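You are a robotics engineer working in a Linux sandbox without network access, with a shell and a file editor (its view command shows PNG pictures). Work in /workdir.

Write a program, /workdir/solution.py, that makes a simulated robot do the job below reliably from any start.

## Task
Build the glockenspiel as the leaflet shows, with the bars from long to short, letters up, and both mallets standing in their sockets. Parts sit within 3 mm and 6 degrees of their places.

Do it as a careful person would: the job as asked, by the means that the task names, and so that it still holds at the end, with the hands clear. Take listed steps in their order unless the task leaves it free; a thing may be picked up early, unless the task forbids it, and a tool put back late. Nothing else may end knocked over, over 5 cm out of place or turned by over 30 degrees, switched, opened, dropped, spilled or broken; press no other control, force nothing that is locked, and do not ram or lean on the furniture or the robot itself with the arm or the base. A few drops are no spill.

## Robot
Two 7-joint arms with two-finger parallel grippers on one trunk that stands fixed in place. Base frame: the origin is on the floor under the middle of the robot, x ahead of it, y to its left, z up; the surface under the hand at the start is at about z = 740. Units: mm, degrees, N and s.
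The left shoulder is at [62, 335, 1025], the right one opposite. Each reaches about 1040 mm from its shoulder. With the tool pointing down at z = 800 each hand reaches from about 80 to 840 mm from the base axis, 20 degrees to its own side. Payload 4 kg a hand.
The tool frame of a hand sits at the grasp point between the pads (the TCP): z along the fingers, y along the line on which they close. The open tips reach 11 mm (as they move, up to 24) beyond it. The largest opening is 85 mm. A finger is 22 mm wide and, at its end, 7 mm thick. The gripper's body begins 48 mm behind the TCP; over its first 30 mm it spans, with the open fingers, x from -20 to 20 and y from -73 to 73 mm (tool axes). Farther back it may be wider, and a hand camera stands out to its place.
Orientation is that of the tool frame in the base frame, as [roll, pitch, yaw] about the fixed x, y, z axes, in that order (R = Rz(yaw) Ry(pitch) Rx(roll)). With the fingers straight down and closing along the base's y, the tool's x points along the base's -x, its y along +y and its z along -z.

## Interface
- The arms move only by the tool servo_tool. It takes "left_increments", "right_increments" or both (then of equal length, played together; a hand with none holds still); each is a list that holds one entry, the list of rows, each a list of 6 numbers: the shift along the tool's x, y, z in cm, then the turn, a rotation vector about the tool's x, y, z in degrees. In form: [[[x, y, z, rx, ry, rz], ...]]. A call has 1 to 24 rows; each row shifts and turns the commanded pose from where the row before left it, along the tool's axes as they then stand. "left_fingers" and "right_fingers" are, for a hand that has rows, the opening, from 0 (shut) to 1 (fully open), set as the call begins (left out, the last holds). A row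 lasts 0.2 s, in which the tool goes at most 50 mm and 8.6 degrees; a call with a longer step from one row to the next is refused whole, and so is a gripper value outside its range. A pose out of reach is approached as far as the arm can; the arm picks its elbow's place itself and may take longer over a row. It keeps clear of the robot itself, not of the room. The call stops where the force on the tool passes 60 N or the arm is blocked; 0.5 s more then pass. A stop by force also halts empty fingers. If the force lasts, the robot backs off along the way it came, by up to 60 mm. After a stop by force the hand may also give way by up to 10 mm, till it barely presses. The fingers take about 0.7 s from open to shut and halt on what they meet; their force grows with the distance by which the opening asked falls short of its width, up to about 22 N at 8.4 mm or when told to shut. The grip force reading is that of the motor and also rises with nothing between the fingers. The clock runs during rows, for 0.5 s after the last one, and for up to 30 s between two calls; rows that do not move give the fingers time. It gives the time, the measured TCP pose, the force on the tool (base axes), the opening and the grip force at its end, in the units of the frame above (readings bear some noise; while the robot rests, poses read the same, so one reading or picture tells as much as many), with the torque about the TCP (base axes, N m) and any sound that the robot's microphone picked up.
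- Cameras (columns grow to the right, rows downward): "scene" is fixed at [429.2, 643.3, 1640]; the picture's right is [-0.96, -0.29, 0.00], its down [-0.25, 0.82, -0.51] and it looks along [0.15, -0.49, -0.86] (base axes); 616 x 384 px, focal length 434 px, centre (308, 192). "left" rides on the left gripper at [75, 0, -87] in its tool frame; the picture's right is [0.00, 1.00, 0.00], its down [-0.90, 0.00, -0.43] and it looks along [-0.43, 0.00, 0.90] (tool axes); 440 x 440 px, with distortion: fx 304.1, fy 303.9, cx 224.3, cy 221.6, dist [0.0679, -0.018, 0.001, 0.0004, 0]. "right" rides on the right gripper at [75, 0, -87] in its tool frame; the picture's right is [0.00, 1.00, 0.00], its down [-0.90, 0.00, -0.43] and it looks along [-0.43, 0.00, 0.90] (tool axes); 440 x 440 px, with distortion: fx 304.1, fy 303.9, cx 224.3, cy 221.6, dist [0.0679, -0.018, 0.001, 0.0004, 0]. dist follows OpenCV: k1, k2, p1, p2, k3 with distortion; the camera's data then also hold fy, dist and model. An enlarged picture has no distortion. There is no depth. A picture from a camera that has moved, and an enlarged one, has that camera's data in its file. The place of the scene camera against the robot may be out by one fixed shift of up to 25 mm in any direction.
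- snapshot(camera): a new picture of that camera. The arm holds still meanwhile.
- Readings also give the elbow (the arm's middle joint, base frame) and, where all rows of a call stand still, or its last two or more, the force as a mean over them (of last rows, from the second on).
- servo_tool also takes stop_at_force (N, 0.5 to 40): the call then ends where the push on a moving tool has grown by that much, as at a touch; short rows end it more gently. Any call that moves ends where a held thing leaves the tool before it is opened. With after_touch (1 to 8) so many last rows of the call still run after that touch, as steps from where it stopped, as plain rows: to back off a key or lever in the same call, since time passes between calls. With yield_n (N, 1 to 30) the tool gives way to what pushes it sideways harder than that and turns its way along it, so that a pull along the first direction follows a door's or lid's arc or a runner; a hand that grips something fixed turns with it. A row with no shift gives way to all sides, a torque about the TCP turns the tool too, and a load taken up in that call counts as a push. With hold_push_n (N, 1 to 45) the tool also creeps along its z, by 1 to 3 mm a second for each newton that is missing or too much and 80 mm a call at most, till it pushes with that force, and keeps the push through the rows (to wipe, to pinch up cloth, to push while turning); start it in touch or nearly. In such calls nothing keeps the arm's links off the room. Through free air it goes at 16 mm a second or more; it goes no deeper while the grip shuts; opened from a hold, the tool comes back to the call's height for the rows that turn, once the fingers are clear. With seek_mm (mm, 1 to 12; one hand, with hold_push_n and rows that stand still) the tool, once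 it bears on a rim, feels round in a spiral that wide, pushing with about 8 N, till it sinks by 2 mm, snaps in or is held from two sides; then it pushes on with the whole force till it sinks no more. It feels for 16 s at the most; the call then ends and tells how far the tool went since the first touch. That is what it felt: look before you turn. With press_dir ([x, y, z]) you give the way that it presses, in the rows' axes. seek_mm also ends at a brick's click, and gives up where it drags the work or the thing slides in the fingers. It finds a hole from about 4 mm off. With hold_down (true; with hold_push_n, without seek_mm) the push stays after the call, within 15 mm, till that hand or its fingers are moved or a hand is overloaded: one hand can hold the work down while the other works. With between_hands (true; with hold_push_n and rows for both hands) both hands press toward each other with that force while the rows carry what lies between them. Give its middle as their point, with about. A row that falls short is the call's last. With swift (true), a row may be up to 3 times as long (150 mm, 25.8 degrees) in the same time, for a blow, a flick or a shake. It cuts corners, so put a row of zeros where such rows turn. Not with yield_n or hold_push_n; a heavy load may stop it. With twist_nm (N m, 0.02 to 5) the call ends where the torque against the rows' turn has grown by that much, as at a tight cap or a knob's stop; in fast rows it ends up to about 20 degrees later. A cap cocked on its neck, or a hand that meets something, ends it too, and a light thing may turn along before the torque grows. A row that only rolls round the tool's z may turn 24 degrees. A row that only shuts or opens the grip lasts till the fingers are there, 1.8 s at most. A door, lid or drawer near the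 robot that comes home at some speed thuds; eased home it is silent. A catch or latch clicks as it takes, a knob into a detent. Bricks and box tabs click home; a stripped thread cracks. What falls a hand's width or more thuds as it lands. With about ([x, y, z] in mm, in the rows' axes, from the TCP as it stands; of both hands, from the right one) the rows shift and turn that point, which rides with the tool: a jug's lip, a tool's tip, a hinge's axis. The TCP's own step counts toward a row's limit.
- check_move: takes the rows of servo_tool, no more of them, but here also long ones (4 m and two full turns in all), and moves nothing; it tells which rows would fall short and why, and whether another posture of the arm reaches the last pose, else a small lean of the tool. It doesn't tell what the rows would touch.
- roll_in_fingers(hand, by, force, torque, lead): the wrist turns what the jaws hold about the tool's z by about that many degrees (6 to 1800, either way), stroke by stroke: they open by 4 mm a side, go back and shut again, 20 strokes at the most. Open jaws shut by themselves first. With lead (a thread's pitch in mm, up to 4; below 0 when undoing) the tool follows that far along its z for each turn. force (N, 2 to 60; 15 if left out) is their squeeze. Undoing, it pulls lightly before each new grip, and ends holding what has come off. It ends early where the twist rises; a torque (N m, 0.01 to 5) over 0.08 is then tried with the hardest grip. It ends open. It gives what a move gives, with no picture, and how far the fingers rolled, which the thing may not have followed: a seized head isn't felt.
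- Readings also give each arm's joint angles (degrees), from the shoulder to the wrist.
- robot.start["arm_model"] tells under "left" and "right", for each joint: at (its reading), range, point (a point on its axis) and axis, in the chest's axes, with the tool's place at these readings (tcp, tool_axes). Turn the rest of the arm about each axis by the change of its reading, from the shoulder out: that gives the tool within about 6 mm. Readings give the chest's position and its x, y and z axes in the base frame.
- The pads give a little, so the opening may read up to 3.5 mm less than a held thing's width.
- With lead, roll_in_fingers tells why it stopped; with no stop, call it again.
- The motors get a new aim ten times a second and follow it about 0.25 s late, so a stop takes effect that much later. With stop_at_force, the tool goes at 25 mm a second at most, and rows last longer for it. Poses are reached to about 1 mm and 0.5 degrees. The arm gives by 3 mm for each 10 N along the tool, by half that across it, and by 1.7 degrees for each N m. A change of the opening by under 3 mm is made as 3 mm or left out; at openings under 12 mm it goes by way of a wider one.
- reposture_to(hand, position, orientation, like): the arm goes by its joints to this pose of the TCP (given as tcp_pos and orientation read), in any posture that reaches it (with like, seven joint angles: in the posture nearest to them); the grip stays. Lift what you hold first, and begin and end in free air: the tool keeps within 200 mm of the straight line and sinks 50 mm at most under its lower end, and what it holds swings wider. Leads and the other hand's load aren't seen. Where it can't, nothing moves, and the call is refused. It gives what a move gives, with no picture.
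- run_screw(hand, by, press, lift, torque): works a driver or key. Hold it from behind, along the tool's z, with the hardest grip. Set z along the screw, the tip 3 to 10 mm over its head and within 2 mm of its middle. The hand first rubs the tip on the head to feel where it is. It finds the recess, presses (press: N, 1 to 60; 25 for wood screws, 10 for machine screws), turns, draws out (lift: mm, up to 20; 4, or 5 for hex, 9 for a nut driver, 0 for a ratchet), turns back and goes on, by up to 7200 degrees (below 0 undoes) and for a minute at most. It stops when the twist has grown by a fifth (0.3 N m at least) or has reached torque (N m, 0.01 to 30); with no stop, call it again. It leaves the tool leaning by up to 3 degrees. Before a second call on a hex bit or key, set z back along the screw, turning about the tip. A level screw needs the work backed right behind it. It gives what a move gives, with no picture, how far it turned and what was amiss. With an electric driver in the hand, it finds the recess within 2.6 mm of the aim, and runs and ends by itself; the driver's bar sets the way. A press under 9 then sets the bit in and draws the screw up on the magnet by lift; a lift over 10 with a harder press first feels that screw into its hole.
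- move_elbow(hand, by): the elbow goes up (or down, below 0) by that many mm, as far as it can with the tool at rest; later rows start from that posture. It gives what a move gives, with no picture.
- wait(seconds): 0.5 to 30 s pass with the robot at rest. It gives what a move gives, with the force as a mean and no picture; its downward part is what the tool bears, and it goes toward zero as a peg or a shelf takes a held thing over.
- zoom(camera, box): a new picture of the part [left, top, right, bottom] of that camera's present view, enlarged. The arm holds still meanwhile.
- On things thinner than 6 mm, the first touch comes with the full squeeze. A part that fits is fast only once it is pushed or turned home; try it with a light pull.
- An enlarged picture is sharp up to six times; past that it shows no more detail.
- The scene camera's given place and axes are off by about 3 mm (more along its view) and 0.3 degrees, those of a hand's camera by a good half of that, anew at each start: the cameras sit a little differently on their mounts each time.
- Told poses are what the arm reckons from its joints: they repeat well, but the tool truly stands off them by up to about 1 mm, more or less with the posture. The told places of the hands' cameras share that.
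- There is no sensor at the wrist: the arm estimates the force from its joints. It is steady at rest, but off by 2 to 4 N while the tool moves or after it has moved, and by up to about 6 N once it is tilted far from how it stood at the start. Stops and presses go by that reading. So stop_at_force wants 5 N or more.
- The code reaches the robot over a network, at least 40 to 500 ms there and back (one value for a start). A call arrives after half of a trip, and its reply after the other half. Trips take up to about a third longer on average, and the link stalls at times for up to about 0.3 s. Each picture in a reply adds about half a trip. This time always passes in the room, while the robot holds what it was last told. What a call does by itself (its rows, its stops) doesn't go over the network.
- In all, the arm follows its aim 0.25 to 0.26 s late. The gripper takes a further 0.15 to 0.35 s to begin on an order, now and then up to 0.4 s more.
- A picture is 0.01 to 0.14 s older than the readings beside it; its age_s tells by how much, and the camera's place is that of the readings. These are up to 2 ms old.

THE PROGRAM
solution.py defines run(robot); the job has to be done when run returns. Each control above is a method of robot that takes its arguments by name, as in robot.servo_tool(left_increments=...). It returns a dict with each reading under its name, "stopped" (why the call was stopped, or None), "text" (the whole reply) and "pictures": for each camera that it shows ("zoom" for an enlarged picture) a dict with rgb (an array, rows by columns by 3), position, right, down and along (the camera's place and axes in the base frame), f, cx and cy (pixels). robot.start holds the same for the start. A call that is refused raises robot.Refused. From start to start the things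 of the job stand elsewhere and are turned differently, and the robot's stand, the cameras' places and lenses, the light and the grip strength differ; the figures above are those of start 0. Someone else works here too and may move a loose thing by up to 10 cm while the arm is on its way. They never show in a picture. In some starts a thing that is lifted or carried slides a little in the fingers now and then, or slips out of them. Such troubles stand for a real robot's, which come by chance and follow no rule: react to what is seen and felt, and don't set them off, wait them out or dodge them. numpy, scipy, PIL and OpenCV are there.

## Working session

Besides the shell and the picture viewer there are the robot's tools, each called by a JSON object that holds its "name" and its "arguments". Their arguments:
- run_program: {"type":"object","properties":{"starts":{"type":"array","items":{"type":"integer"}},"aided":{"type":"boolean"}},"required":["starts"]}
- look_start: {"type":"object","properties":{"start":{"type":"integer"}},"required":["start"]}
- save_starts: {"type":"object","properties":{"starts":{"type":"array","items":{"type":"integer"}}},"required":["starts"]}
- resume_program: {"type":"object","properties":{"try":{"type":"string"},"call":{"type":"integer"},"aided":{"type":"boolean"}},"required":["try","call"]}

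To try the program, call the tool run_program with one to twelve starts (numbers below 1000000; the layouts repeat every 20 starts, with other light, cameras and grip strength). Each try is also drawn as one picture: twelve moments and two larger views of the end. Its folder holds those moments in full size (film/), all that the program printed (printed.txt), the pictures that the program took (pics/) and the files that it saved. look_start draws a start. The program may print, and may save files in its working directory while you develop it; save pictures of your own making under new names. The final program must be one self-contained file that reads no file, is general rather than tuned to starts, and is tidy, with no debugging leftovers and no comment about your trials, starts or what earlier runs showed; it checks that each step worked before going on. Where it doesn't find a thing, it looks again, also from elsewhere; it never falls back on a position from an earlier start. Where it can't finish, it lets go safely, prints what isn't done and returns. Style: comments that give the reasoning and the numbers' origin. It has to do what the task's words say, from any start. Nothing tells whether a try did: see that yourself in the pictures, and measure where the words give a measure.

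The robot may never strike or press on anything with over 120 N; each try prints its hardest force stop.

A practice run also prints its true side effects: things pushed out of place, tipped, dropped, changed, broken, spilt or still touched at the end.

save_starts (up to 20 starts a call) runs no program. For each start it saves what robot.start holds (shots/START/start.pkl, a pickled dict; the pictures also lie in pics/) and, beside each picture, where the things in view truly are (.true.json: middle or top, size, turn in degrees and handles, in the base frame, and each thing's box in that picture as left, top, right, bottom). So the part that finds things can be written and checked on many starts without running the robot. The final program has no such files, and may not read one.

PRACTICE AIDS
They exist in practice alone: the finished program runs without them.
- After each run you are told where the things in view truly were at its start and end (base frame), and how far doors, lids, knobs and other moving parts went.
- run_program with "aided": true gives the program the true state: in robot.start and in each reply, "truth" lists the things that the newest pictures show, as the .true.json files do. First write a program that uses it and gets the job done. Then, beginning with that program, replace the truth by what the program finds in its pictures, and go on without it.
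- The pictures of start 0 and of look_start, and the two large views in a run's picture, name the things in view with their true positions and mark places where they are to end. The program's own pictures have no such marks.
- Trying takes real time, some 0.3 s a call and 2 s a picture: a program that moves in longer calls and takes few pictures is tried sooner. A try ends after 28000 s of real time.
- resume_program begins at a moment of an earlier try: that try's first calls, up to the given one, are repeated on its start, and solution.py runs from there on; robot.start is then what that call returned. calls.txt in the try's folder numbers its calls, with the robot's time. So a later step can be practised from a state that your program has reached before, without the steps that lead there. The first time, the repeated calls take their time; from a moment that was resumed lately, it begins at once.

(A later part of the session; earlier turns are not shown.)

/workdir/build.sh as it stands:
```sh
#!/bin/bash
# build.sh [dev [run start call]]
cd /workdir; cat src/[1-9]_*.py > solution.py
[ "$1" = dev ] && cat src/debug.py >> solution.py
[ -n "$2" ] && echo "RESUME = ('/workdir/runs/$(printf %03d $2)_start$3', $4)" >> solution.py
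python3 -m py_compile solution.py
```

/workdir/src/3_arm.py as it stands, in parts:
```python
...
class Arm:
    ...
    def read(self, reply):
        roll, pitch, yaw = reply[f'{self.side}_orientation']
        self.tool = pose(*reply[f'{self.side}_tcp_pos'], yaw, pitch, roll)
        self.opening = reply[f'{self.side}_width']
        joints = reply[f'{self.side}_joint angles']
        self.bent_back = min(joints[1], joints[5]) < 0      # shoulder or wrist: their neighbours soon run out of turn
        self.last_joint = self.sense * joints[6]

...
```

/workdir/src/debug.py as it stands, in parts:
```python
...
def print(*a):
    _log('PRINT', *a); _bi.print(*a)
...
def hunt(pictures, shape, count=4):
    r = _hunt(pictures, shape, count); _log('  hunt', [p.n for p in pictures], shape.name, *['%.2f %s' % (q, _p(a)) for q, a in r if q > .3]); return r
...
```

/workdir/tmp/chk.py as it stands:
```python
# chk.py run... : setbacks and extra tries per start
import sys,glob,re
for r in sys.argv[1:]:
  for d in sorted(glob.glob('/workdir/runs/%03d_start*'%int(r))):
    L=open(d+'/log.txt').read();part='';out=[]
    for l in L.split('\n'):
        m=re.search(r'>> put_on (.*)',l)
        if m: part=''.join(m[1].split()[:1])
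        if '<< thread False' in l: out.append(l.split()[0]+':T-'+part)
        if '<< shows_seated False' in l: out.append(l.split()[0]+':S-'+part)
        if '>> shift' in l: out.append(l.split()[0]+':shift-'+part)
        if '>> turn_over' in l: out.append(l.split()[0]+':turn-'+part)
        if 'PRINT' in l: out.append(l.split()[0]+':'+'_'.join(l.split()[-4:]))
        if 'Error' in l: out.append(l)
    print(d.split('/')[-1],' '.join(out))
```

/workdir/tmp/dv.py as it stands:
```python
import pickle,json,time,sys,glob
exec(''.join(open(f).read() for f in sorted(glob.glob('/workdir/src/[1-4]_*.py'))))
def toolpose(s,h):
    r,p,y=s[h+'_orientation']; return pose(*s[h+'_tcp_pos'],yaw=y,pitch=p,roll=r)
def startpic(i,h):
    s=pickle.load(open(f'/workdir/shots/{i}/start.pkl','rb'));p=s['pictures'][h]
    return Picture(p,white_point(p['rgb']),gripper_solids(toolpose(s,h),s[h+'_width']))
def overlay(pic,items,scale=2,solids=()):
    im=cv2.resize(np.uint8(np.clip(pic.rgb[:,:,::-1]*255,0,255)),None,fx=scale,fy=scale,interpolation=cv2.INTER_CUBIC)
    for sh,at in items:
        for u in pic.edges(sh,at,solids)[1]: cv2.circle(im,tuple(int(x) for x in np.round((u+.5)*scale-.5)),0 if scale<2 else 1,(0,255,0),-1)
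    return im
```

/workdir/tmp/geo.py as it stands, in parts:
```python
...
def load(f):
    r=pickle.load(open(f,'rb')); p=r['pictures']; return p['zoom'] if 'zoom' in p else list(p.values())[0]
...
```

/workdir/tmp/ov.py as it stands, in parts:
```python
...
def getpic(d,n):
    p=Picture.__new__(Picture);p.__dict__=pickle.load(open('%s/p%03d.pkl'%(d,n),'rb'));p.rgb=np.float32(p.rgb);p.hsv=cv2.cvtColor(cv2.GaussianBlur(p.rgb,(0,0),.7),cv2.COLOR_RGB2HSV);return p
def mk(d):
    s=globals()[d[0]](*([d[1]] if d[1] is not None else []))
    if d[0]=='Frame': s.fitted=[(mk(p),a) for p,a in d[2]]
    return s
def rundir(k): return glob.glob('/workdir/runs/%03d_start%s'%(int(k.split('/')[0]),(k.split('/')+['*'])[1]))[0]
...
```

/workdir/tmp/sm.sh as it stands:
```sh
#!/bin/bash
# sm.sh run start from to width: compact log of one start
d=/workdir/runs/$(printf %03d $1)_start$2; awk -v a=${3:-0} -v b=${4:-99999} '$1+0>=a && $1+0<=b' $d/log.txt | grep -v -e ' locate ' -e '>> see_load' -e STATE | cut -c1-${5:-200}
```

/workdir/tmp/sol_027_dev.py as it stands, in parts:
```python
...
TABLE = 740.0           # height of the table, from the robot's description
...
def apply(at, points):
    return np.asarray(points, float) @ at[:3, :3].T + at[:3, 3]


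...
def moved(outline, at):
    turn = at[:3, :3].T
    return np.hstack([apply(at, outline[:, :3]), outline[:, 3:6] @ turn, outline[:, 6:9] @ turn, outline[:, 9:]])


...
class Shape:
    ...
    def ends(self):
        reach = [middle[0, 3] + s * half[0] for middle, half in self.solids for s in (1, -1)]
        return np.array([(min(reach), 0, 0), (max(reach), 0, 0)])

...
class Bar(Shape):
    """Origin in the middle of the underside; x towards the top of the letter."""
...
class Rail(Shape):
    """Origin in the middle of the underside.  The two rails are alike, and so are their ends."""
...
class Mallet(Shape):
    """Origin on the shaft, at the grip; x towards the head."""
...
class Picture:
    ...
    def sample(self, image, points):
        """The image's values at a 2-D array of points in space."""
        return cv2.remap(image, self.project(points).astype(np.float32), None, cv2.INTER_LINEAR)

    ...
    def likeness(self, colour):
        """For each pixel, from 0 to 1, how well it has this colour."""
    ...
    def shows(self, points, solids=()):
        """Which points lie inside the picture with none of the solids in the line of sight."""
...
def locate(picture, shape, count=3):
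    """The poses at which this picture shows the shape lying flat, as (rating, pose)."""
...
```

{"name": "resume_program", "arguments": {"try": "027_start41", "call": 279, "aided": true}}

```text
start 41: the program ran to its end; ended at 719 s after 112 calls; force stops 0; side effects: none; picture: runs/030_start41/film.png
truly, at the start (base frame, mm): glockenspiel frame middle [556.0, -57.0, 763.0], turned -24.0 degrees; pin rail middle [555.0, -318.0, 768.0], turned 0.0 degrees; pin rail middle [555.0, -368.0, 768.0], turned 0.0 degrees; long red chime bar middle [642.0, 269.0, 756.0], turned -88.0 degrees; long orange chime bar middle [478.0, 262.0, 756.0], turned -88.0 degrees; long yellow chime bar middle [473.0, -265.0, 756.0], turned -90.0 degrees; long green chime bar middle [482.0, 162.0, 756.0], turned -88.0 degrees; teal chime bar middle [638.0, 369.0, 756.0], turned -88.0 degrees; blue chime bar middle [474.0, 362.0, 756.0], turned -88.0 degrees; purple chime bar middle [646.0, 169.0, 756.0], turned -88.0 degrees; short red chime bar middle [480.0, 212.0, 756.0], turned -88.0 degrees; short orange chime bar middle [640.0, 319.0, 756.0], turned -88.0 degrees; short yellow chime bar middle [476.0, 312.0, 756.0], turned -88.0 degrees; short green chime bar middle [644.0, 219.0, 756.0], turned -88.0 degrees; wooden mallet middle [552.0, -421.0, 757.0], turned -90.0 degrees; wooden mallet middle [552.0, -466.0, 757.0], turned -90.0 degrees
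truly, at the end (base frame, mm): glockenspiel frame middle [557.0, -57.0, 763.0], turned -24.0 degrees; pin rail middle [559.0, -52.0, 784.0], turned -27.0 degrees; pin rail middle [536.0, -105.0, 784.0], turned -20.0 degrees; long red chime bar middle [436.0, -29.0, 786.0], turned -24.0 degrees; long orange chime bar middle [458.0, -39.0, 786.0], turned -23.0 degrees; long yellow chime bar middle [480.0, -48.0, 786.0], turned -23.0 degrees; long green chime bar middle [503.0, -58.0, 786.0], turned -23.0 degrees; teal chime bar middle [526.0, -68.0, 786.0], turned -23.0 degrees; blue chime bar middle [548.0, -79.0, 786.0], turned -23.0 degrees; purple chime bar middle [570.0, -88.0, 786.0], turned -23.0 degrees; short red chime bar middle [593.0, -98.0, 786.0], turned -23.0 degrees; short orange chime bar middle [615.0, -108.0, 786.0], turned -24.0 degrees; short yellow chime bar middle [637.0, -117.0, 786.0], turned -23.0 degrees; short green chime bar middle [660.0, -127.0, 786.0], turned -24.0 degrees; wooden mallet middle [699.0, -58.0, 834.0], turned -118.0 degrees; wooden mallet middle [658.0, -42.0, 834.0], turned -132.0 degrees
The glockenspiel is built.
```

```bash
cd /workdir && python3 tmp/chk.py 30; tmp/sm.sh 30 41 0 9999 150 | grep -E 'held|see_foot|<< thread|PRINT|inspect mallet|see_load mallet q' | sed 's/ mount.*//; s/  */ /g' | cut -c1-130; tmp/sm.sh 30 41 0 9999 200 | grep -A3 'seize right 80' | cut -c1-150; ./build.sh dev 27 35 294
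```

```text
030_start41 715:The_glockenspiel_is_built.
 596 held [-5.8 -1.2 20.4|180.0 -35.0 0.0]
 601 held [-7.1 0.6 20.2|-179.8 -34.3 -0.3]
 609 held [-6.7 0.5 20.1|-180.0 -34.7 -0.0]
 609 << thread True
 624 fit 21 inspect mallet q=1.00 [565.7 -421.0 755.6|-0.0 -0.0 -0.0] moved [0.10 -0.41 -1.37 -0.00 -0.00 0.12]
 624 fit 21 inspect mallet q=0.82 [565.9 -421.0 757.0|-0.0 -0.0 -0.0] moved [0.23 0.00 -0.00 -0.00 -0.00 0.00]
 634 fit 22 see_load mallet q=0.88 [564.6 -421.6 801.7|-0.0 -0.3 0.0] moved [-0.06 -0.14 -0.03 -0.00 0.06 0.13]
 634 held [1.4 0.5 18.8|179.9 25.1 -0.1]
 639 fit 23 see_load mallet q=0.70 [607.9 -23.3 909.4|0.0 -70.2 -38.4] moved [0.04 0.08 0.26 0.00 0.17 -0.07]
 639 held [1.7 0.6 20.0|180.0 25.2 -0.1]
 653 << thread True
 653 fit 25 see_foot [-0.40 0.45]
 676 fit 27 inspect mallet q=1.00 [565.4 -465.9 755.3|-0.0 -0.0 -0.1] moved [-0.01 0.13 -1.69 -0.00 -0.00 0.08]
 676 fit 27 inspect mallet q=0.64 [565.6 -465.9 757.0|-0.0 -0.0 -0.1] moved [0.20 0.00 -0.00 -0.00 -0.00 -0.01]
 684 fit 28 see_load mallet q=0.85 [564.9 -465.8 801.1|0.1 -0.3 0.1] moved [-0.06 -0.15 0.02 -0.00 0.12 0.12]
 684 held [1.4 0.1 19.1|179.9 25.2 -0.1]
 690 fit 29 see_load mallet q=0.70 [578.1 13.9 910.5|0.1 -70.0 -53.4] moved [-0.00 0.10 0.03 0.00 0.03 -0.09]
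 690 held [2.7 0.0 20.1|180.0 25.1 -0.0]
 705 << thread True
 705 fit 31 see_foot [-1.45 0.30]
 715 PRINT The glockenspiel is built.
  588 >> seize right 80 mm green bar  
  589 servo 320 move r 1 [638.4 220.0 810.7|-179.9 -35.3 2.2] lag [2.92 -0.13 -1.85 0.04 0.30 0.09] w 33.6 F [0.2, -0.7, 3.4] q [50, 67, -9, 47, 47, 5
  591 servo 321 follow r 6 [638.0 219.8 784.5|179.9 -35.1 2.4] lag [0.18 0.05 1.36 -0.05 0.10 -0.08] w 33.6 F [-0.2, -2.6, 0.2] q [50, 69, -10, 47, 49
  594 servo 322 follow r 7 [637.8 219.4 773.9|179.9 -35.0 2.4] lag [-0.34 0.44 1.73 -0.05 0.00 -0.08] w 33.6 F [1.1, -1.4, 0.5] q [50, 70, -9, 47, 49,
```

{"name": "resume_program", "arguments": {"try": "027_start35", "call": 294, "aided": true}}

```text
start 35: the program ran to its end; ended at 588 s after 73 calls; force stops 0; side effects: none; picture: runs/031_start35/film.png
truly, at the start (base frame, mm): glockenspiel frame middle [572.0, -10.0, 763.0], turned -180.0 degrees; pin rail middle [550.0, -256.0, 768.0], turned 10.0 degrees; pin rail middle [559.0, -306.0, 768.0], turned 10.0 degrees; long red chime bar middle [648.0, 314.0, 756.0], turned -91.0 degrees; long orange chime bar middle [485.0, 318.0, 756.0], turned -91.0 degrees; long yellow chime bar middle [460.0, -219.0, 756.0], turned -80.0 degrees; long green chime bar middle [482.0, 218.0, 756.0], turned -91.0 degrees; teal chime bar middle [651.0, 414.0, 756.0], turned -91.0 degrees; blue chime bar middle [487.0, 418.0, 756.0], turned -91.0 degrees; purple chime bar middle [646.0, 214.0, 756.0], turned -91.0 degrees; short red chime bar middle [483.0, 268.0, 756.0], turned -91.0 degrees; short orange chime bar middle [650.0, 364.0, 756.0], turned -91.0 degrees; short yellow chime bar middle [486.0, 368.0, 756.0], turned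 -91.0 degrees; short green chime bar middle [647.0, 264.0, 756.0], turned -91.0 degrees; wooden mallet middle [566.0, -358.0, 757.0], turned -80.0 degrees; chime bar board middle [566.0, 316.0, 747.0], turned -91.0 degrees
truly, at the end (base frame, mm): glockenspiel frame middle [573.0, -9.0, 763.0], turned -180.0 degrees; pin rail middle [573.0, -15.0, 784.0], turned -3.0 degrees; pin rail middle [573.0, 43.0, 784.0], turned 3.0 degrees; long red chime bar middle [696.0, 14.0, 786.0], turned -180.0 degrees; long orange chime bar middle [672.0, 14.0, 786.0], turned 180.0 degrees; long yellow chime bar middle [647.0, 13.0, 786.0], turned 180.0 degrees; long green chime bar middle [622.0, 13.0, 786.0], turned -180.0 degrees; teal chime bar middle [598.0, 13.0, 786.0], turned 180.0 degrees; blue chime bar middle [573.0, 13.0, 786.0], turned 180.0 degrees; purple chime bar middle [549.0, 14.0, 786.0], turned 180.0 degrees; short red chime bar middle [524.0, 14.0, 786.0], turned 180.0 degrees; short orange chime bar middle [500.0, 13.0, 786.0], turned 180.0 degrees; short yellow chime bar middle [475.0, 14.0, 786.0], turned -180.0 degrees; short green chime bar middle [451.0, 13.0, 786.0], turned 180.0 degrees; wooden mallet middle [488.0, -63.0, 834.0], turned -140.0 degrees; wooden mallet middle [443.0, -66.0, 834.0], turned -139.0 degrees
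truly, parts that move: closet door slides from 0 (shut) to 880 (open) mm: 880 at the start, 880 to 880 on the way, 880 at the end
The glockenspiel is built.
```

```bash
cd /workdir && cat > tmp/ml.sh <<'EOF'
#!/bin/bash
# ml.sh run start : mallet events
t=$(grep -m1 'put_on mallet' /workdir/runs/$(printf %03d $1)_start$2/log.txt | awk '{print $1}')
/workdir/tmp/sm.sh $1 $2 $t 99999 150 | grep -E 'held|see_foot|<< thread|PRINT|inspect mallet|see_load mallet q|shows_seated mallet|>> shift' | sed 's/ mount.*//; s/ moved.*//; s/  */ /g; s/\(q=[0-9.]*\).*/\1/; s/fit [0-9]* //; s/ mallet//; s/^ [0-9]* //' | tr '\n' ';' | sed 's/;inspect/\ninspect/g' | fold -w 250; echo
EOF
chmod +x tmp/ml.sh; tmp/ml.sh 31 35; ./build.sh dev 27 43 361
```

```text
inspect q=1.00
inspect q=1.00;see_load q=0.86;held [0.6 -0.0 16.7|-180.0 25.1 0.0];see_load q=0.80;held [1.0 0.1 17.2|180.0 21.1 -0.0];<< thread True;see_foot [0.05 -0.60];shows_seated q=1.00
inspect q=1.00
inspect q=1.00;see_load q=0.81;held [1.0 -0.3 16.7|179.9 25.0 -0.2];see_load q=0.77;held [0.7 0.3 15.9|180.0 24.9 -0.1];<< thread True;see_foot [0.50 -0.45];shows_seated q=1.00;PRINT The glockenspiel is built.;
```

{"name": "resume_program", "arguments": {"try": "027_start43", "call": 361, "aided": true}}

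```text
start 43: the program ran to its end; ended at 931 s after 67 calls; force stops 0; side effects: none; picture: runs/032_start43/film.png
truly, at the start (base frame, mm): glockenspiel frame middle [555.0, 54.0, 763.0], turned 90.0 degrees; pin rail middle [505.0, -218.0, 768.0], turned 0.0 degrees; pin rail middle [505.0, -268.0, 768.0], turned 0.0 degrees; long red chime bar middle [587.0, 362.0, 756.0], turned -91.0 degrees; long orange chime bar middle [423.0, 364.0, 756.0], turned -91.0 degrees; long yellow chime bar middle [423.0, -165.0, 756.0], turned -90.0 degrees; long green chime bar middle [422.0, 264.0, 756.0], turned -91.0 degrees; teal chime bar middle [589.0, 462.0, 756.0], turned -91.0 degrees; blue chime bar middle [425.0, 464.0, 756.0], turned -91.0 degrees; purple chime bar middle [586.0, 262.0, 756.0], turned -91.0 degrees; short red chime bar middle [423.0, 314.0, 756.0], turned -91.0 degrees; short orange chime bar middle [588.0, 412.0, 756.0], turned -91.0 degrees; short yellow chime bar middle [424.0, 414.0, 756.0], turned -91.0 degrees; short green chime bar middle [587.0, 312.0, 756.0], turned -91.0 degrees; wooden mallet middle [502.0, -320.0, 757.0], turned -90.0 degrees; wooden mallet middle [502.0, -365.0, 757.0], turned -90.0 degrees
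truly, at the end (base frame, mm): glockenspiel frame middle [556.0, 54.0, 763.0], turned 90.0 degrees; pin rail middle [608.0, 53.0, 784.0], turned -87.0 degrees; pin rail middle [550.0, 53.0, 784.0], turned -93.0 degrees; long red chime bar middle [579.0, -69.0, 786.0], turned 90.0 degrees; long orange chime bar middle [579.0, -45.0, 786.0], turned 90.0 degrees; long yellow chime bar middle [579.0, -21.0, 786.0], turned 90.0 degrees; long green chime bar middle [580.0, 4.0, 786.0], turned 90.0 degrees; teal chime bar middle [579.0, 28.0, 786.0], turned 90.0 degrees; blue chime bar middle [579.0, 53.0, 786.0], turned 90.0 degrees; purple chime bar middle [580.0, 77.0, 786.0], turned 89.0 degrees; short red chime bar middle [580.0, 102.0, 786.0], turned 90.0 degrees; short orange chime bar middle [578.0, 127.0, 786.0], turned 90.0 degrees; short yellow chime bar middle [579.0, 151.0, 786.0], turned 90.0 degrees; short green chime bar middle [580.0, 176.0, 786.0], turned 90.0 degrees; wooden mallet middle [503.0, 183.0, 834.0], turned 42.0 degrees; wooden mallet middle [503.0, 138.0, 834.0], turned 41.0 degrees
The glockenspiel is built.
```

```bash
cd /workdir && tmp/ml.sh 32 43; cat > tmp/m11.py <<'EOF'
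exec(open('/workdir/tmp/ov.py').read().split("if __name__")[0])
import re
M=Mallet();out=[]
for i in sorted(int(x) for x in __import__('os').listdir('/workdir/shots'))[:20]:
    T=json.load(open(glob.glob(f'/workdir/shots/{i}/pics/*scene.true.json')[0]));T=T['things'] if isinstance(T,dict) else T
    tr=[np.array(t.get('centre',t.get('middle'))) for t in T if 'mallet' in t['name']]
    for h in ('left','right'):
        p=startpic(i,h)
        for q,a in locate(p,M):
            c=apply(a,(-13,0,0));out.append('%d%s %.2f/%.0f'%(i,h[0],q,min([np.linalg.norm((c-t)[:2]) for t in tr]+[999])))
print(' '.join(out))
for run,pairs in (('27/35',[(85,86),(127,128),(132,133)]),('27/38',[(99,100),(111,112),(113,114)]),('27/39',[(106,107),(117,118)]),('27/43',[(98,99),(159,160)])):
    d=rundir(run)
    for a,b in pairs: print(run,a,' '.join('%.2f %s'%(q,np.round(x[:3,3])) for q,x in hunt([getpic(d,a),getpic(d,b)],M) if q>.3))
EOF
python3 tmp/m11.py
```

```text
inspect q=1.00
inspect q=1.00;see_load q=0.89;held [1.4 -0.1 19.1|-180.0 25.5 0.1];see_load q=0.85;held [3.0 1.9 19.3|180.0 25.2 -0.0];<< thread True;see_foot [-0.55 0.00];shows_seated q=0.96
inspect q=1.00
inspect q=0.96;see_load q=0.88;held [1.7 0.2 18.6|180.0 25.4 -0.1];see_load q=0.84;held [2.0 1.9 18.6|180.0 25.0 -0.0];<< thread True;see_foot [-0.25 -0.15];shows_seated q=0.96;PRINT The glockenspiel is built.;
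0r 0.93/3 0r 0.87/4 1r 0.75/2 2r 0.76/1 3r 1.00/2 3r 0.70/5 4r 0.92/2 5r 0.89/3 5r 0.87/5 6r 0.93/1 6r 0.73/2 8r 0.87/2 8r 0.66/2 10r 0.77/1 11r 0.69/4 12r 0.77/3 15r 0.83/1 15r 0.90/1 16r 0.66/3 17r 0.62/2 19r 0.96/3 19r 0.70/5
27/35 85 0.99 [ 585. -398.  755.] 0.91 [ 581. -352.  754.]
27/35 127 1.00 [ 575. -380.  757.] 0.91 [ 588. -351.  756.]
27/35 132 0.66 [459. 121. 745.]
27/38 99 1.00 [ 474. -409.  756.] 1.00 [ 468. -453.  755.]
27/38 111 1.00 [ 471. -455.  755.]
27/38 113 1.00 [ 467. -459.  756.]
27/39 106 1.00 [ 542. -438.  757.] 1.00 [ 543. -489.  754.]
27/39 117 0.94 [ 565. -230.  747.]
27/43 98 0.98 [ 516. -365.  756.] 0.96 [ 516. -319.  756.]
27/43 159 0.93 [ 502. -318.  761.] 0.87 [ 515. -283.  756.]
```

```bash
cd /workdir && cat > tmp/m12.py <<'EOF'
exec(open('/workdir/tmp/ov.py').read().split("if __name__")[0])
import re
def area(self,shape,at,solids=()):
    points = apply(at, list(product(np.arange(*shape.ends[:, 0], 2), range(-9, 10, 2), [0])))
    s=self.shows(points, solids);return int(4*self.sample(self.likeness('vivid'), points[None])[0][s].sum()),s.mean()
for d in sorted(glob.glob('/workdir/runs/02[3467]_start*')):
    F=pickle.load(open(d+'/fits.pkl','rb'));L=open(d+'/log.txt').read();o=[]
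    for m in re.finditer(r'hunt \[(\d+), \d+\] (.*?)(?= \d\.\d\d |$)',L,re.M):
        n=int(m[1]);name=m[2].strip()
        if name.startswith('fallen'): continue
        homes={}
        for f in F:
            if f[1]=='inspect' and f[0]<n and f[7][3]==0 and mk(f[2]).name.split()[-1]==name.split()[-1] and abs(f[3][2,3]-TABLE-mk(f[2]).rests[0])<1: homes.setdefault(tuple(np.round(f[3][:2,3]/20)),f)
        if not homes: continue
        sh=Bar((130-int(name.split()[0]))//5) if 'bar' in name else Mallet() if 'mallet' in name else Rail()
        p=getpic(d,n);r=[area(p,sh,f[3]) for f in homes.values()]
        o.append(name.split()[-1][0]+str(n)+':'+','.join(str(a) for a,s in r if s>.5 and a>25))
    print(d.split('/')[-1],' '.join(x for x in o if x[-1]!=':'),'(%d)'%len(o))
EOF
python3 tmp/m12.py | grep -v '(0)' | cut -c1-260
```

```text
023_start20  (11)
023_start21 b22:2270 b24:2423 b26:2447 b28:2222 (8)
023_start22  (3)
023_start23 r12:3948,3659,4120 r14:4026,3745,4198 r17:4140,3718,3652 r19:4146,3731,3663 b65:206,188 b67:194,135 m101:860 (8)
023_start24  (4)
023_start25  (3)
023_start26 r17:4680,4419,4355 r19:4714,4452,4375 (4)
023_start27  (3)
024_start29  (6)
024_start30 r13:81,565 b50:2055 b70:443 b72:341 b76:703 b79:1777 b94:384,123 b98:226,424 b102:164,579 b106:181,529 b110:137,477 b113:139,419 b119:141,424 b123:139,412 b126:113,391 b130:128,397 b136:123,400 b139:205,442 b145:208,434 b149:204,431 b152:151,398 b1
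024_start31 r24:2567,2529,2563 r26:2569,2524,2568 r34:4146,4047,3819,2600,2519,2611 r36:4163,4056,3837,2608,2511,2621 r46:3490,3390,3204,2437,2323,2451,4001 r48:4139,4124,3819,2323,2323,2283,3237 r61:3588,3470,3310,2520,2393,2543,4181 r63:3543,3431,3272,2520,2
024_start33  (6)
024_start34 r11:4693,4328,4521 r13:4700,4337,4515 (2)
024_start40  (3)
026_start16 b31:510 b33:500 b35:532 b37:521 b41:502,2472 b43:502,2497 b45:542,2503 b47:516,2505 b50:2163,834 b65:691,488 b68:2192 b83:518,496 b86:185,2067 b101:526,654 b111:31,73,630 b121:627 b131:319,455 b136:332,468 b140:302,462 b143:456 b146:1588 b152:117,1
026_start3 b31:526 b33:524 b35:445 b37:518 b52:714 b67:570 b70:2119 b76:1732 b91:368,440 b95:425,429 b99:420,432 b102:434 b105:1872 b115:468,457 b119:473,481 b123:470,467 b126:472 b129:1755 b139:115,29,432 b143:107,30,424 b147:109,26,425 b150:415,195 b154:426,
026_start30 r14:74,558 b33:504 b48:508 b51:2201 b66:524 b70:521 b72:514 b76:550 b80:539 b82:530 b84:521 b87:516 b91:543 b94:2057 b149:53,92,485 b152:1635 b162:280,462 b166:283,453 b170:274,460 b173:473 b176:1480,1776 b186:611 b189:1678 b195:1505,1648 b197:1389
026_start31 b67:452 b71:466 b74:2502 b89:579 b93:548 b97:546 b100:495 b104:482 b107:1889 b122:476 b125:2065 b140:43,42,693 b149:1766 b154:372,474 b158:377,469 b162:378,465 b165:462 b168:1673 b178:26,43,509 b186:1519 b192:1582 b198:1618,1490 b208:267,400 b212:2
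027_start35 m85:682 m88:1114 m92:1132 m98:1149 m103:1069 m108:1062 m113:1033 m118:1067 m123:1045 m127:623 (11)
027_start36  (3)
027_start37  (3)
027_start38 r9:298 r13:192,191,193 m99:887 m111:1186 m113:1166 m119:1162,1193 (15)
027_start39 b29:2513 m106:718 m120:1099 (8)
027_start41 b67:1507 b71:1502 b74:1520 (3)
027_start42  (3)
027_start43 r11:3853,3778,3960 r13:4028,3938,3737 r16:3891,3702,3846,892,449,878 r18:4272,4093,4047,119 m98:951 m101:1422 m103:1550 m105:1485 m109:1398 m123:1658 m126:1435 m153:1295 m159:905 m176:792,645 (14)
```

```bash
cd /workdir && cat build.sh && wc -l src/*
```

```text
#!/bin/bash
# build.sh [dev [run start call]]
cd /workdir; cat src/[1-9]_*.py > solution.py
[ "$1" = dev ] && cat src/debug.py >> solution.py
[ -n "$2" ] && echo "RESUME = ('/workdir/runs/$(printf %03d $2)_start$3', $4)" >> solution.py
python3 -m py_compile solution.py
   330 src/1_parts.py
   341 src/2_vision.py
   225 src/3_arm.py
   766 src/4_build.py
   140 src/debug.py
  1802 total
```

```bash
cd /workdir && sed -n 1,330p src/4_build.py
```

```text
# ---------------------------------------------------------------- building

TRAVEL = TABLE + 115        # TCP height at which finger tips and loads clear the tallest pins by 30 mm
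# A hand keeps this far ahead of the trunk's axis, and goes no farther than this to its own side,
# where furniture may stand, or to the other, where the other hand is parked.
TRUNK, ROOM, ACROSS = 160.0, 640.0, 340.0


def grasp(flip, lean, depth, along=0.0):
    """A tool pose in a part's axes.  The hand leans towards its camera by `lean`, and the lowest corner of
    its 22 mm wide finger tips lies `depth` under the part's origin."""
    sine = np.sin(np.radians(lean))
    return pose(yaw=flip) @ pose(along - 10 * sine, 0, 11 * abs(sine) - depth, pitch=lean) @ pose(z=finger_reach(15)) @ DOWN


def lifted(tool, height):
    return raised(tool, max(0, height - tool[2, 3]))


def upright(tool):
    return pose(*tool[:3, 3], yaw=heading(tool)) @ DOWN


def forward(tool, distance):
    """The tool, shifted level towards its camera's side."""
    return pose(*distance * pose(yaw=heading(tool))[:3, 0]) @ tool


def threading(entry, circling):
    """A part's poses from 2.5 mm over `entry`, where it meets its pins or socket, to 4.5 mm under that.
    The chamfers catch about 1.2 mm; circling on the way down widens that."""
    radius, steps = (.8, 19) if circling else (0, 7)
    return [pose(*radius * np.sin(np.pi * t) * pose(yaw=1080 * t)[:2, 0], 2.5 - 7 * t) @ entry for t in np.linspace(0, 1, steps)]


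def swung(at, end, rise, aside=0.0):
    """A rail's pose, turned about the hole at one end so that the other end goes up and aside."""
    hole = Rail.holes[end]
    return at @ pose(*hole, *np.degrees(np.array([aside, rise]) / (2 * hole[0]))) @ pose(*-hole)


class Builder:
    def __init__(self, robot):
        self.arms = [Arm(robot, side) for side in ('left', 'right')]
        self.frame, self.frame_at = Frame(), None
        self.sights = [arm.picture(robot.start['pictures'][arm.side]) for arm in self.arms]     # wide views, newest first
        self.back = 0.0         # the farthest x at which a part was seen; the leaflet stands behind that
        self.active = None      # the arm at work; the other one is parked
        self.last_seen = None   # where the part at hand was last known to be
        self.rest = None        # its pose, if it is known to lie well: flat, free and at a known height
        self.refuted = []       # where a close look did not find it
        self.hindrances = 0     # how often the fingers have failed to get round it where it lies
        self.taken_at = None    # the tool's pose when it last picked a part up
        self.homes = []         # the places on the ribs where it and earlier parts of its kind lay at first
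        self.standing = []      # the seats at which a mallet has been let go

    # ------------------------------------------------------------ getting about

    def crowding(self, arm, tool):
        """Cost of coming near what is round the work.  The leaflet leans back by 25 degrees and is 280 mm tall."""
        balls, radii = apply(tool, Arm.BULK[:, :3]), Arm.BULK[:, 3]
        ahead, outwards, heights = balls[:, 0], balls[:, 1] * np.sign(arm.shoulder[1]), balls[:, 2] - TABLE
        into_leaflet = (ahead + radii - self.back - .45 * heights)[heights - radii < 280].max(initial=0)
        clear = ((heights - radii > MAT + RIBS) & (ahead - radii > TRUNK)
                 & (outwards + radii < ROOM) & (outwards - radii > -ACROSS)).all()
        return into_leaflet / 10 if clear and into_leaflet < 30 else np.inf

    def cost(self, arm, *tools):
        return sum(arm.strain(tool) + self.crowding(arm, tool) for tool in tools)

    def safe_height(self, arm):
        """TCP height at which finger tips and load clear the pins.  A mallet's tip hangs 85 mm lower."""
        return TRAVEL + 85 * (arm.load is not None and isinstance(arm.load[0], Mallet))

    def overhead(self, arm, tool):
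        """The tool, lifted to clear the standing mallets too; upright if the wrist cannot lean so far up there."""
        high = lifted(tool, self.safe_height(arm) + 125)
        return high if np.isfinite(arm.strain(high)) else upright(high)

    def near_mallets(self, arm, tool):
        """Whether the hand or its load would come within 25 mm of a standing mallet's axis."""
        balls = [*Arm.BULK, (0, 0, 0, 25 + arm.opening / 3)]
        if arm.load:
            balls += [(*apply(arm.load[1], point), HEAD_RADIUS) for point in np.linspace(Mallet.tip, Mallet.head, 8)]
        balls = np.array(balls)
        for seat in self.standing:
            x, y, z = (apply(tool, balls[:, :3]) - apply(self.frame_at @ seat, Mallet.head)).T
            if (np.linalg.norm([x, y, np.maximum(z, 0)], axis=0) < balls[:, 3] + 25).any():
                return True
        return False

    def travel(self, arm, goal, opening=None):
        """Straight up, across and straight down.  No higher than needed, in case the load should slip."""
        start, end = (lifted(tool, self.safe_height(arm)) for tool in (arm.aim, goal))
        detour = [self.overhead(arm, start), self.overhead(arm, end)]
        if not any(self.near_mallets(arm, tool) for tool in arm.way(start, end, 15, arm.last_joint)[0]):
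            detour = [upright(tool) for tool in detour]     # turning while it leans, the wrist may pass its dead centre
            if arm.passable([start, end]) or not arm.passable([start, *detour, end]):
                detour = []
        arm.move(start, *detour, end, goal, opening=opening)

    def park(self, arm):
        """An arm that does not get to its parking place smoothly takes a new posture."""
        with tolerated():
            if arm.bent_back:
                arm.move(self.overhead(arm, arm.aim))
            else:
                self.travel(arm, arm.parking @ pose(yaw=-arm.bearing(arm.parking) - np.clip(arm.last_joint, -60, 60)))
            if not arm.bent_back:
                return
        with tolerated():
            arm.reposture(arm.parking)

    def use(self, arm):
        """Only one arm works at a time."""
        if self.active not in (None, arm):
            self.park(self.active)
        self.active = arm
        if arm.bent_back and not arm.load:
            self.park(arm)

    # ------------------------------------------------------------ finding things

    def survey(self, x, y, turn=0, count=1, arms=None):
        """New wide views with (x, y) in the part of the picture that the fingers leave free, if possible along the
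        heading `turn` or against it.  A second one is taken 100 mm to the side of the first, to give depth."""
        options = []
        for arm in arms or [arm for arm in self.arms if arm.load] or self.arms:
            for yaw, lean, side in product(range(0, 360, 30), (0, -15, -25), (100, -100)):
                tool = pose(x, y, TABLE + 20, yaw, lean) @ DOWN @ pose(*(-380 * unit((-.2, 0, 1)) - Arm.CAMERA))
                tools = [tool, tool @ pose(y=side)][:count]
                cost = (self.cost(arm, *tools) + abs(wrap(2 * (yaw - turn))) / 60 + abs(wrap(yaw)) / 180 - lean / 25
                        + (arm is not self.active))
                options.append((cost, arm, tools))
        cost, arm, tools = min(options, key=lambda option: option[0])
        if np.isinf(cost):
            return []
        self.use(arm)
        pictures = []
        for tool in tools:
            try:
                self.travel(arm, tool, opening=None if arm.load else 85)
            except FellShort:       # the view from where the hand got to is of use as well
                pass
            pictures.append(arm.look())
        self.sights.insert(0, pictures[0])
        return pictures

    def spot(self, groups, shapes, near=None):
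        """The best match in these single pictures or pairs, as (shape, pose).  What has been taken away since, or
        put on the frame, is left out; from a wrong height or some pins farther on it would still match."""
        best = 0, None
        for pictures in filter(None, groups):
            picture = pictures[0]
            for shape in shapes:
                taken = picture.stale + [self.frame_at @ seat for part, seat in self.frame.fitted if shape.name.endswith(part.name)]
                matches = locate(picture, shape) if len(pictures) == 1 else hunt(pictures, shape)
                for score, at in sorted(matches, key=lambda match: -match[0]):
                    apart = [np.abs(offset(levelled(other), picture.slid(at, other[2, 3]))) for other in taken]
                    refuted = sum(np.linalg.norm((at - other)[:3, 3]) < 15 for other in self.refuted)
                    if score < .55 or refuted > 2 or any(x < (200 if shape.pinned else 30) and y < 9 for x, y, *_ in apart):
                        continue
                    taken.append(at)
                    # Of two things alike, the upright one comes first; but after a mishap, the one that it befell.
                    fallen = isinstance(shape, FallenRail)
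                    score += -.4 * fallen if near is None else .3 * fallen - min(np.linalg.norm((at - near)[:2, 3]) / 400, .5)
                    if score > best[0]:
                        turned = isinstance(shape, Bar) and letter_side(picture, shape, at) < 0
                        best = score, (shape, at @ pose(yaw=180 * turned))
            if best[0] > .8:
                break
        return best[1]

    def find(self, shapes, near=None):
        """Goes through the wide views at hand, then takes new ones: round the place where the thing
        was last known to be, and all over the table, from two sides."""
        places = [(x, y) for y in (-300, 0, 330) for x in (480, 640, 330)]
        if near is None:
            if found := self.spot([[picture] for picture in self.sights], shapes):
                return found
            places.sort(key=lambda place: np.hypot(place[0] - 560, place[1] / 4))
            views = []
        else:
            places.sort(key=lambda place: np.linalg.norm(place - near[:2, 3]))
            # Two views tell the height best if they lie across the part; but a rail is too long to be seen along it.
            views = [(*near[:2, 3], heading(near) + turn + 90 * shapes[0].pinned) for turn in (0, 90)]
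        count = 1 if shapes[0] is self.frame else 2     # a part may have fallen on something
        for view in views + [(*place, turn) for turn in (0, 90) for place in places]:
            if found := self.spot([self.survey(*view, count)], shapes, near):
                shape, at = found
                if shape.pinned:        # only a view from its side shows both ends, and so which pin is which
                    return self.spot([self.survey(*at[:2, 3], heading(at) + 90, count)], [shape], at) or found
                return found
        raise Missing(f'the {shapes[0].name} is not to be seen')

    def find_frame(self):
        _, self.frame_at = self.find([self.frame], self.frame_at)
        self.note_extent(self.frame, self.frame_at)

    def gauge(self, arm):
        """The frame surely stands on the table.  As far as it seems not to, the camera sits off its told place."""
        for picture in self.survey(*self.frame_at[:2, 3], arms=[arm]):
            if self.see_frame(picture, [], doubt=6):
                too_high = self.frame_at[2, 3] - TABLE
                arm.lower_camera(picture, too_high)
                self.frame_at = raised(self.frame_at, -too_high)

    def note_extent(self, shape, at):
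        for middle, half in shape.solids_at(at):
            self.back = max(self.back, middle[0, 3] + np.abs(middle[0, :3]) @ half)

    def see_load(self, arm, picture):
        """Measures how the part sits in the fingers, and gives its pose."""
        part, held = arm.load
        at, quality = fit_held(picture, part, arm.tool @ held)
        if quality < .5:
            raise Setback(f'the {part.name} is not to be made out in the fingers')
        arm.load = part, np.linalg.inv(arm.tool) @ at
        return at

    def see_frame(self, picture, solids, doubt=2):
        """Measures the frame in this picture.  Tells whether it still stands about where it stood.
        doubt: how far off the table it may seem to stand."""
        start = raised(self.frame_at, TABLE - self.frame_at[2, 3])
        solids = [(middle, half + 1.5) for middle, half in solids]      # edges right beside a part are blurred by it
        at, quality = refine(picture, self.frame, start, (8, 8, 0, 0, 0, 1.5), (3, 3, doubt, 0, 0, 1), solids)
        if quality > .55:       # some pins farther on, up to half of its outline still matches
            self.frame_at = at
        return quality > .55

    # ------------------------------------------------------------ choosing a grasp

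    def depth(self, part):
        """Under a bar that is not known to lie on the ribs, there is less room for the finger tips."""
        return 3 if isinstance(part, Bar) and self.rest is None else part.depth

    def grasps(self, part):
        """The grasps that suit a part, each with a cost: a leaning hand reaches farther but holds less well."""
        if isinstance(part, FallenRail):    # round the middle pin, 5 mm clear of the felt, and down to a touch
            return [(grasp(90, lean, 3, 8 + 5 + 11 + lean / 6), abs(lean - 10) / 10) for lean in (20, 10, 0)]
        return [(grasp(flip, lean, self.depth(part)), abs(lean) / (6 if isinstance(part, Rail) else 10) + (lean > 0))
                for flip in part.flips for lean in (0, -10, -20, -28, -35, 10, 20)]

    def roomiest(self, arm, part, at, hold):
        """Shifts a grasp along a part that lies badly.  Bare table beside it is best, then a raised end, then
        the middle.  Once the fingers have been hindered, the next best place is taken."""
        def cost(place):
            return (self.cost(arm, squared(at) @ place @ hold) - 10 * self.sights[0].has_room(at @ place)
                    - (at @ place)[2, 3] + abs(place[0, 3]) / 20)
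        return sorted((pose(side * part.leeway) for side in (0, 1, -1)), key=cost)[self.hindrances % 3] @ hold

    def seating_grasps(self, part):
        if isinstance(part, Mallet):        # leaning towards the head, the hand still slopes down once it is upright
            return [(grasp(0, lean, part.depth), abs(lean - 25) / 10) for lean in (25, 15, 5)]
        return self.grasps(part)

    def placing(self, arm, part, seat, hold):
        """The easiest of the turns with which a part, held like this, goes onto its seat, as (cost, turn)."""
        if isinstance(part, Mallet):
            turns = [(0, pose(roll=angle)) for angle in range(0, 360, 15)]
        elif isinstance(part, Rail):
            turns = [(0, pose(yaw=angle)) for angle in (0, 180)]
        else:       # each degree of roll gains 5 mm of reach; at 7 the holes still have half their play
            turns = [(abs(angle) / 2, pose(roll=angle)) for angle in (0, 4, -4, 7, -7)]
        options = [(np.inf, None)]
        for cost, turn in turns:
            tool = self.frame_at @ seat @ turn @ hold
            # A mallet that already stands has to be ahead of the fingers or beside them.
            if all((self.frame_at @ other - tool)[:2, 3] @ unit(tool[:2, 2]) > 5 for other in self.standing if other is not seat):
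                options.append((cost + self.cost(arm, tool, self.outlook(part, tool)), turn))
        return min(options, key=lambda option: option[0])

    def hover(self, part, tool):
        """Where the hand, on its way to a grasp, sees the whole part."""
        if isinstance(part, Bar):
            return raised(tool, 65)
        if isinstance(part, Rail):
            return forward(raised(tool, 150), 30)
        tool = upright(tool)        # leaning towards its camera, it would look past it
        return forward(raised(tool, 100), 5) if isinstance(part, Mallet) else forward(raised(tool, 170), -40)

    def outlook(self, part, tool):
        """Where the hand, on its way to a seat, sees it past the fingers and the load."""
        if isinstance(part, Mallet):
            return forward(raised(tool, 70), -90) @ pose(y=30, pitch=-20)
        if isinstance(part, Rail):      # over the trough, with one end of the frame in view
            towards_middle = -(np.linalg.inv(self.frame_at) @ tool)[1, 3] * self.frame_at[:3, 1]
            return pose(*towards_middle) @ forward(raised(tool, 110), 50)
        return forward(raised(tool, 38), -30)

    def laying(self, arm, hold, places):
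        """The easiest of these places to lay a part down at, as (cost, place).  The first ones are preferred."""
        options = [(self.cost(arm, place @ hold) + rank / 10, place) for rank, place in enumerate(places)]
        return min(options, key=lambda option: option[0], default=(np.inf, None))

    def plan(self, part, at, grasps, then):
        """The arm and the grasp that take the part from `at` most easily, or None if there are none.
        then(arm, grasp) is the cost of what follows."""
        best, choice = np.inf, None
        for arm, (hold, cost) in product(self.arms, grasps):
            cost += self.cost(arm, at @ hold, self.hover(part, at @ hold)) + .5 * (arm is not self.active)
            if cost < best and (cost := cost + then(arm, hold)) < best:
                best, choice = cost, (arm, hold)
        return choice

    # ------------------------------------------------------------ taking a part

    def inspect(self, arm, part, at, hold):
        """Looks from just above whether the part still lies there.  Gives its exact pose, and the picture."""
        self.use(arm)
        for sight in self.sights:
            sight.stale.append(at)
        self.travel(arm, self.hover(part, squared(at) @ hold), opening=part.width + (9 if isinstance(part, FallenRail) else 14))
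        picture = arm.look()
        lies_well = self.rest is not None
        tilt = 0 if lies_well else 8
        seen, quality = refine(picture, part, at, (9, 9, 0, 0, 0, 3), (4, 4, 4, tilt, tilt, 2))
        # What lies among other things has a less clean outline, but two wide views have already agreed on it.
        if quality < (.7 if lies_well else .4 if np.linalg.norm((seen - at)[:3, 3]) < 5 else .55):
            self.refuted.append(at)
            raise Setback(f'the {part.name} no longer lies where it was seen')
        too_high = seen[2, 3] - at[2, 3]
        if lies_well and isinstance(part, Mallet):      # too slim to show its distance well
            seen, _ = fit(picture, part, raised(seen, -too_high), (4, 4, 0, 0, 0, 2))
        elif lies_well and abs(too_high) < 3.5:         # half a rib's height; less is the camera's error
            arm.lower_camera(picture, too_high)
            seen = raised(seen, -too_high)
        return seen, picture

    def seize(self, arm, part, at, hold):
```

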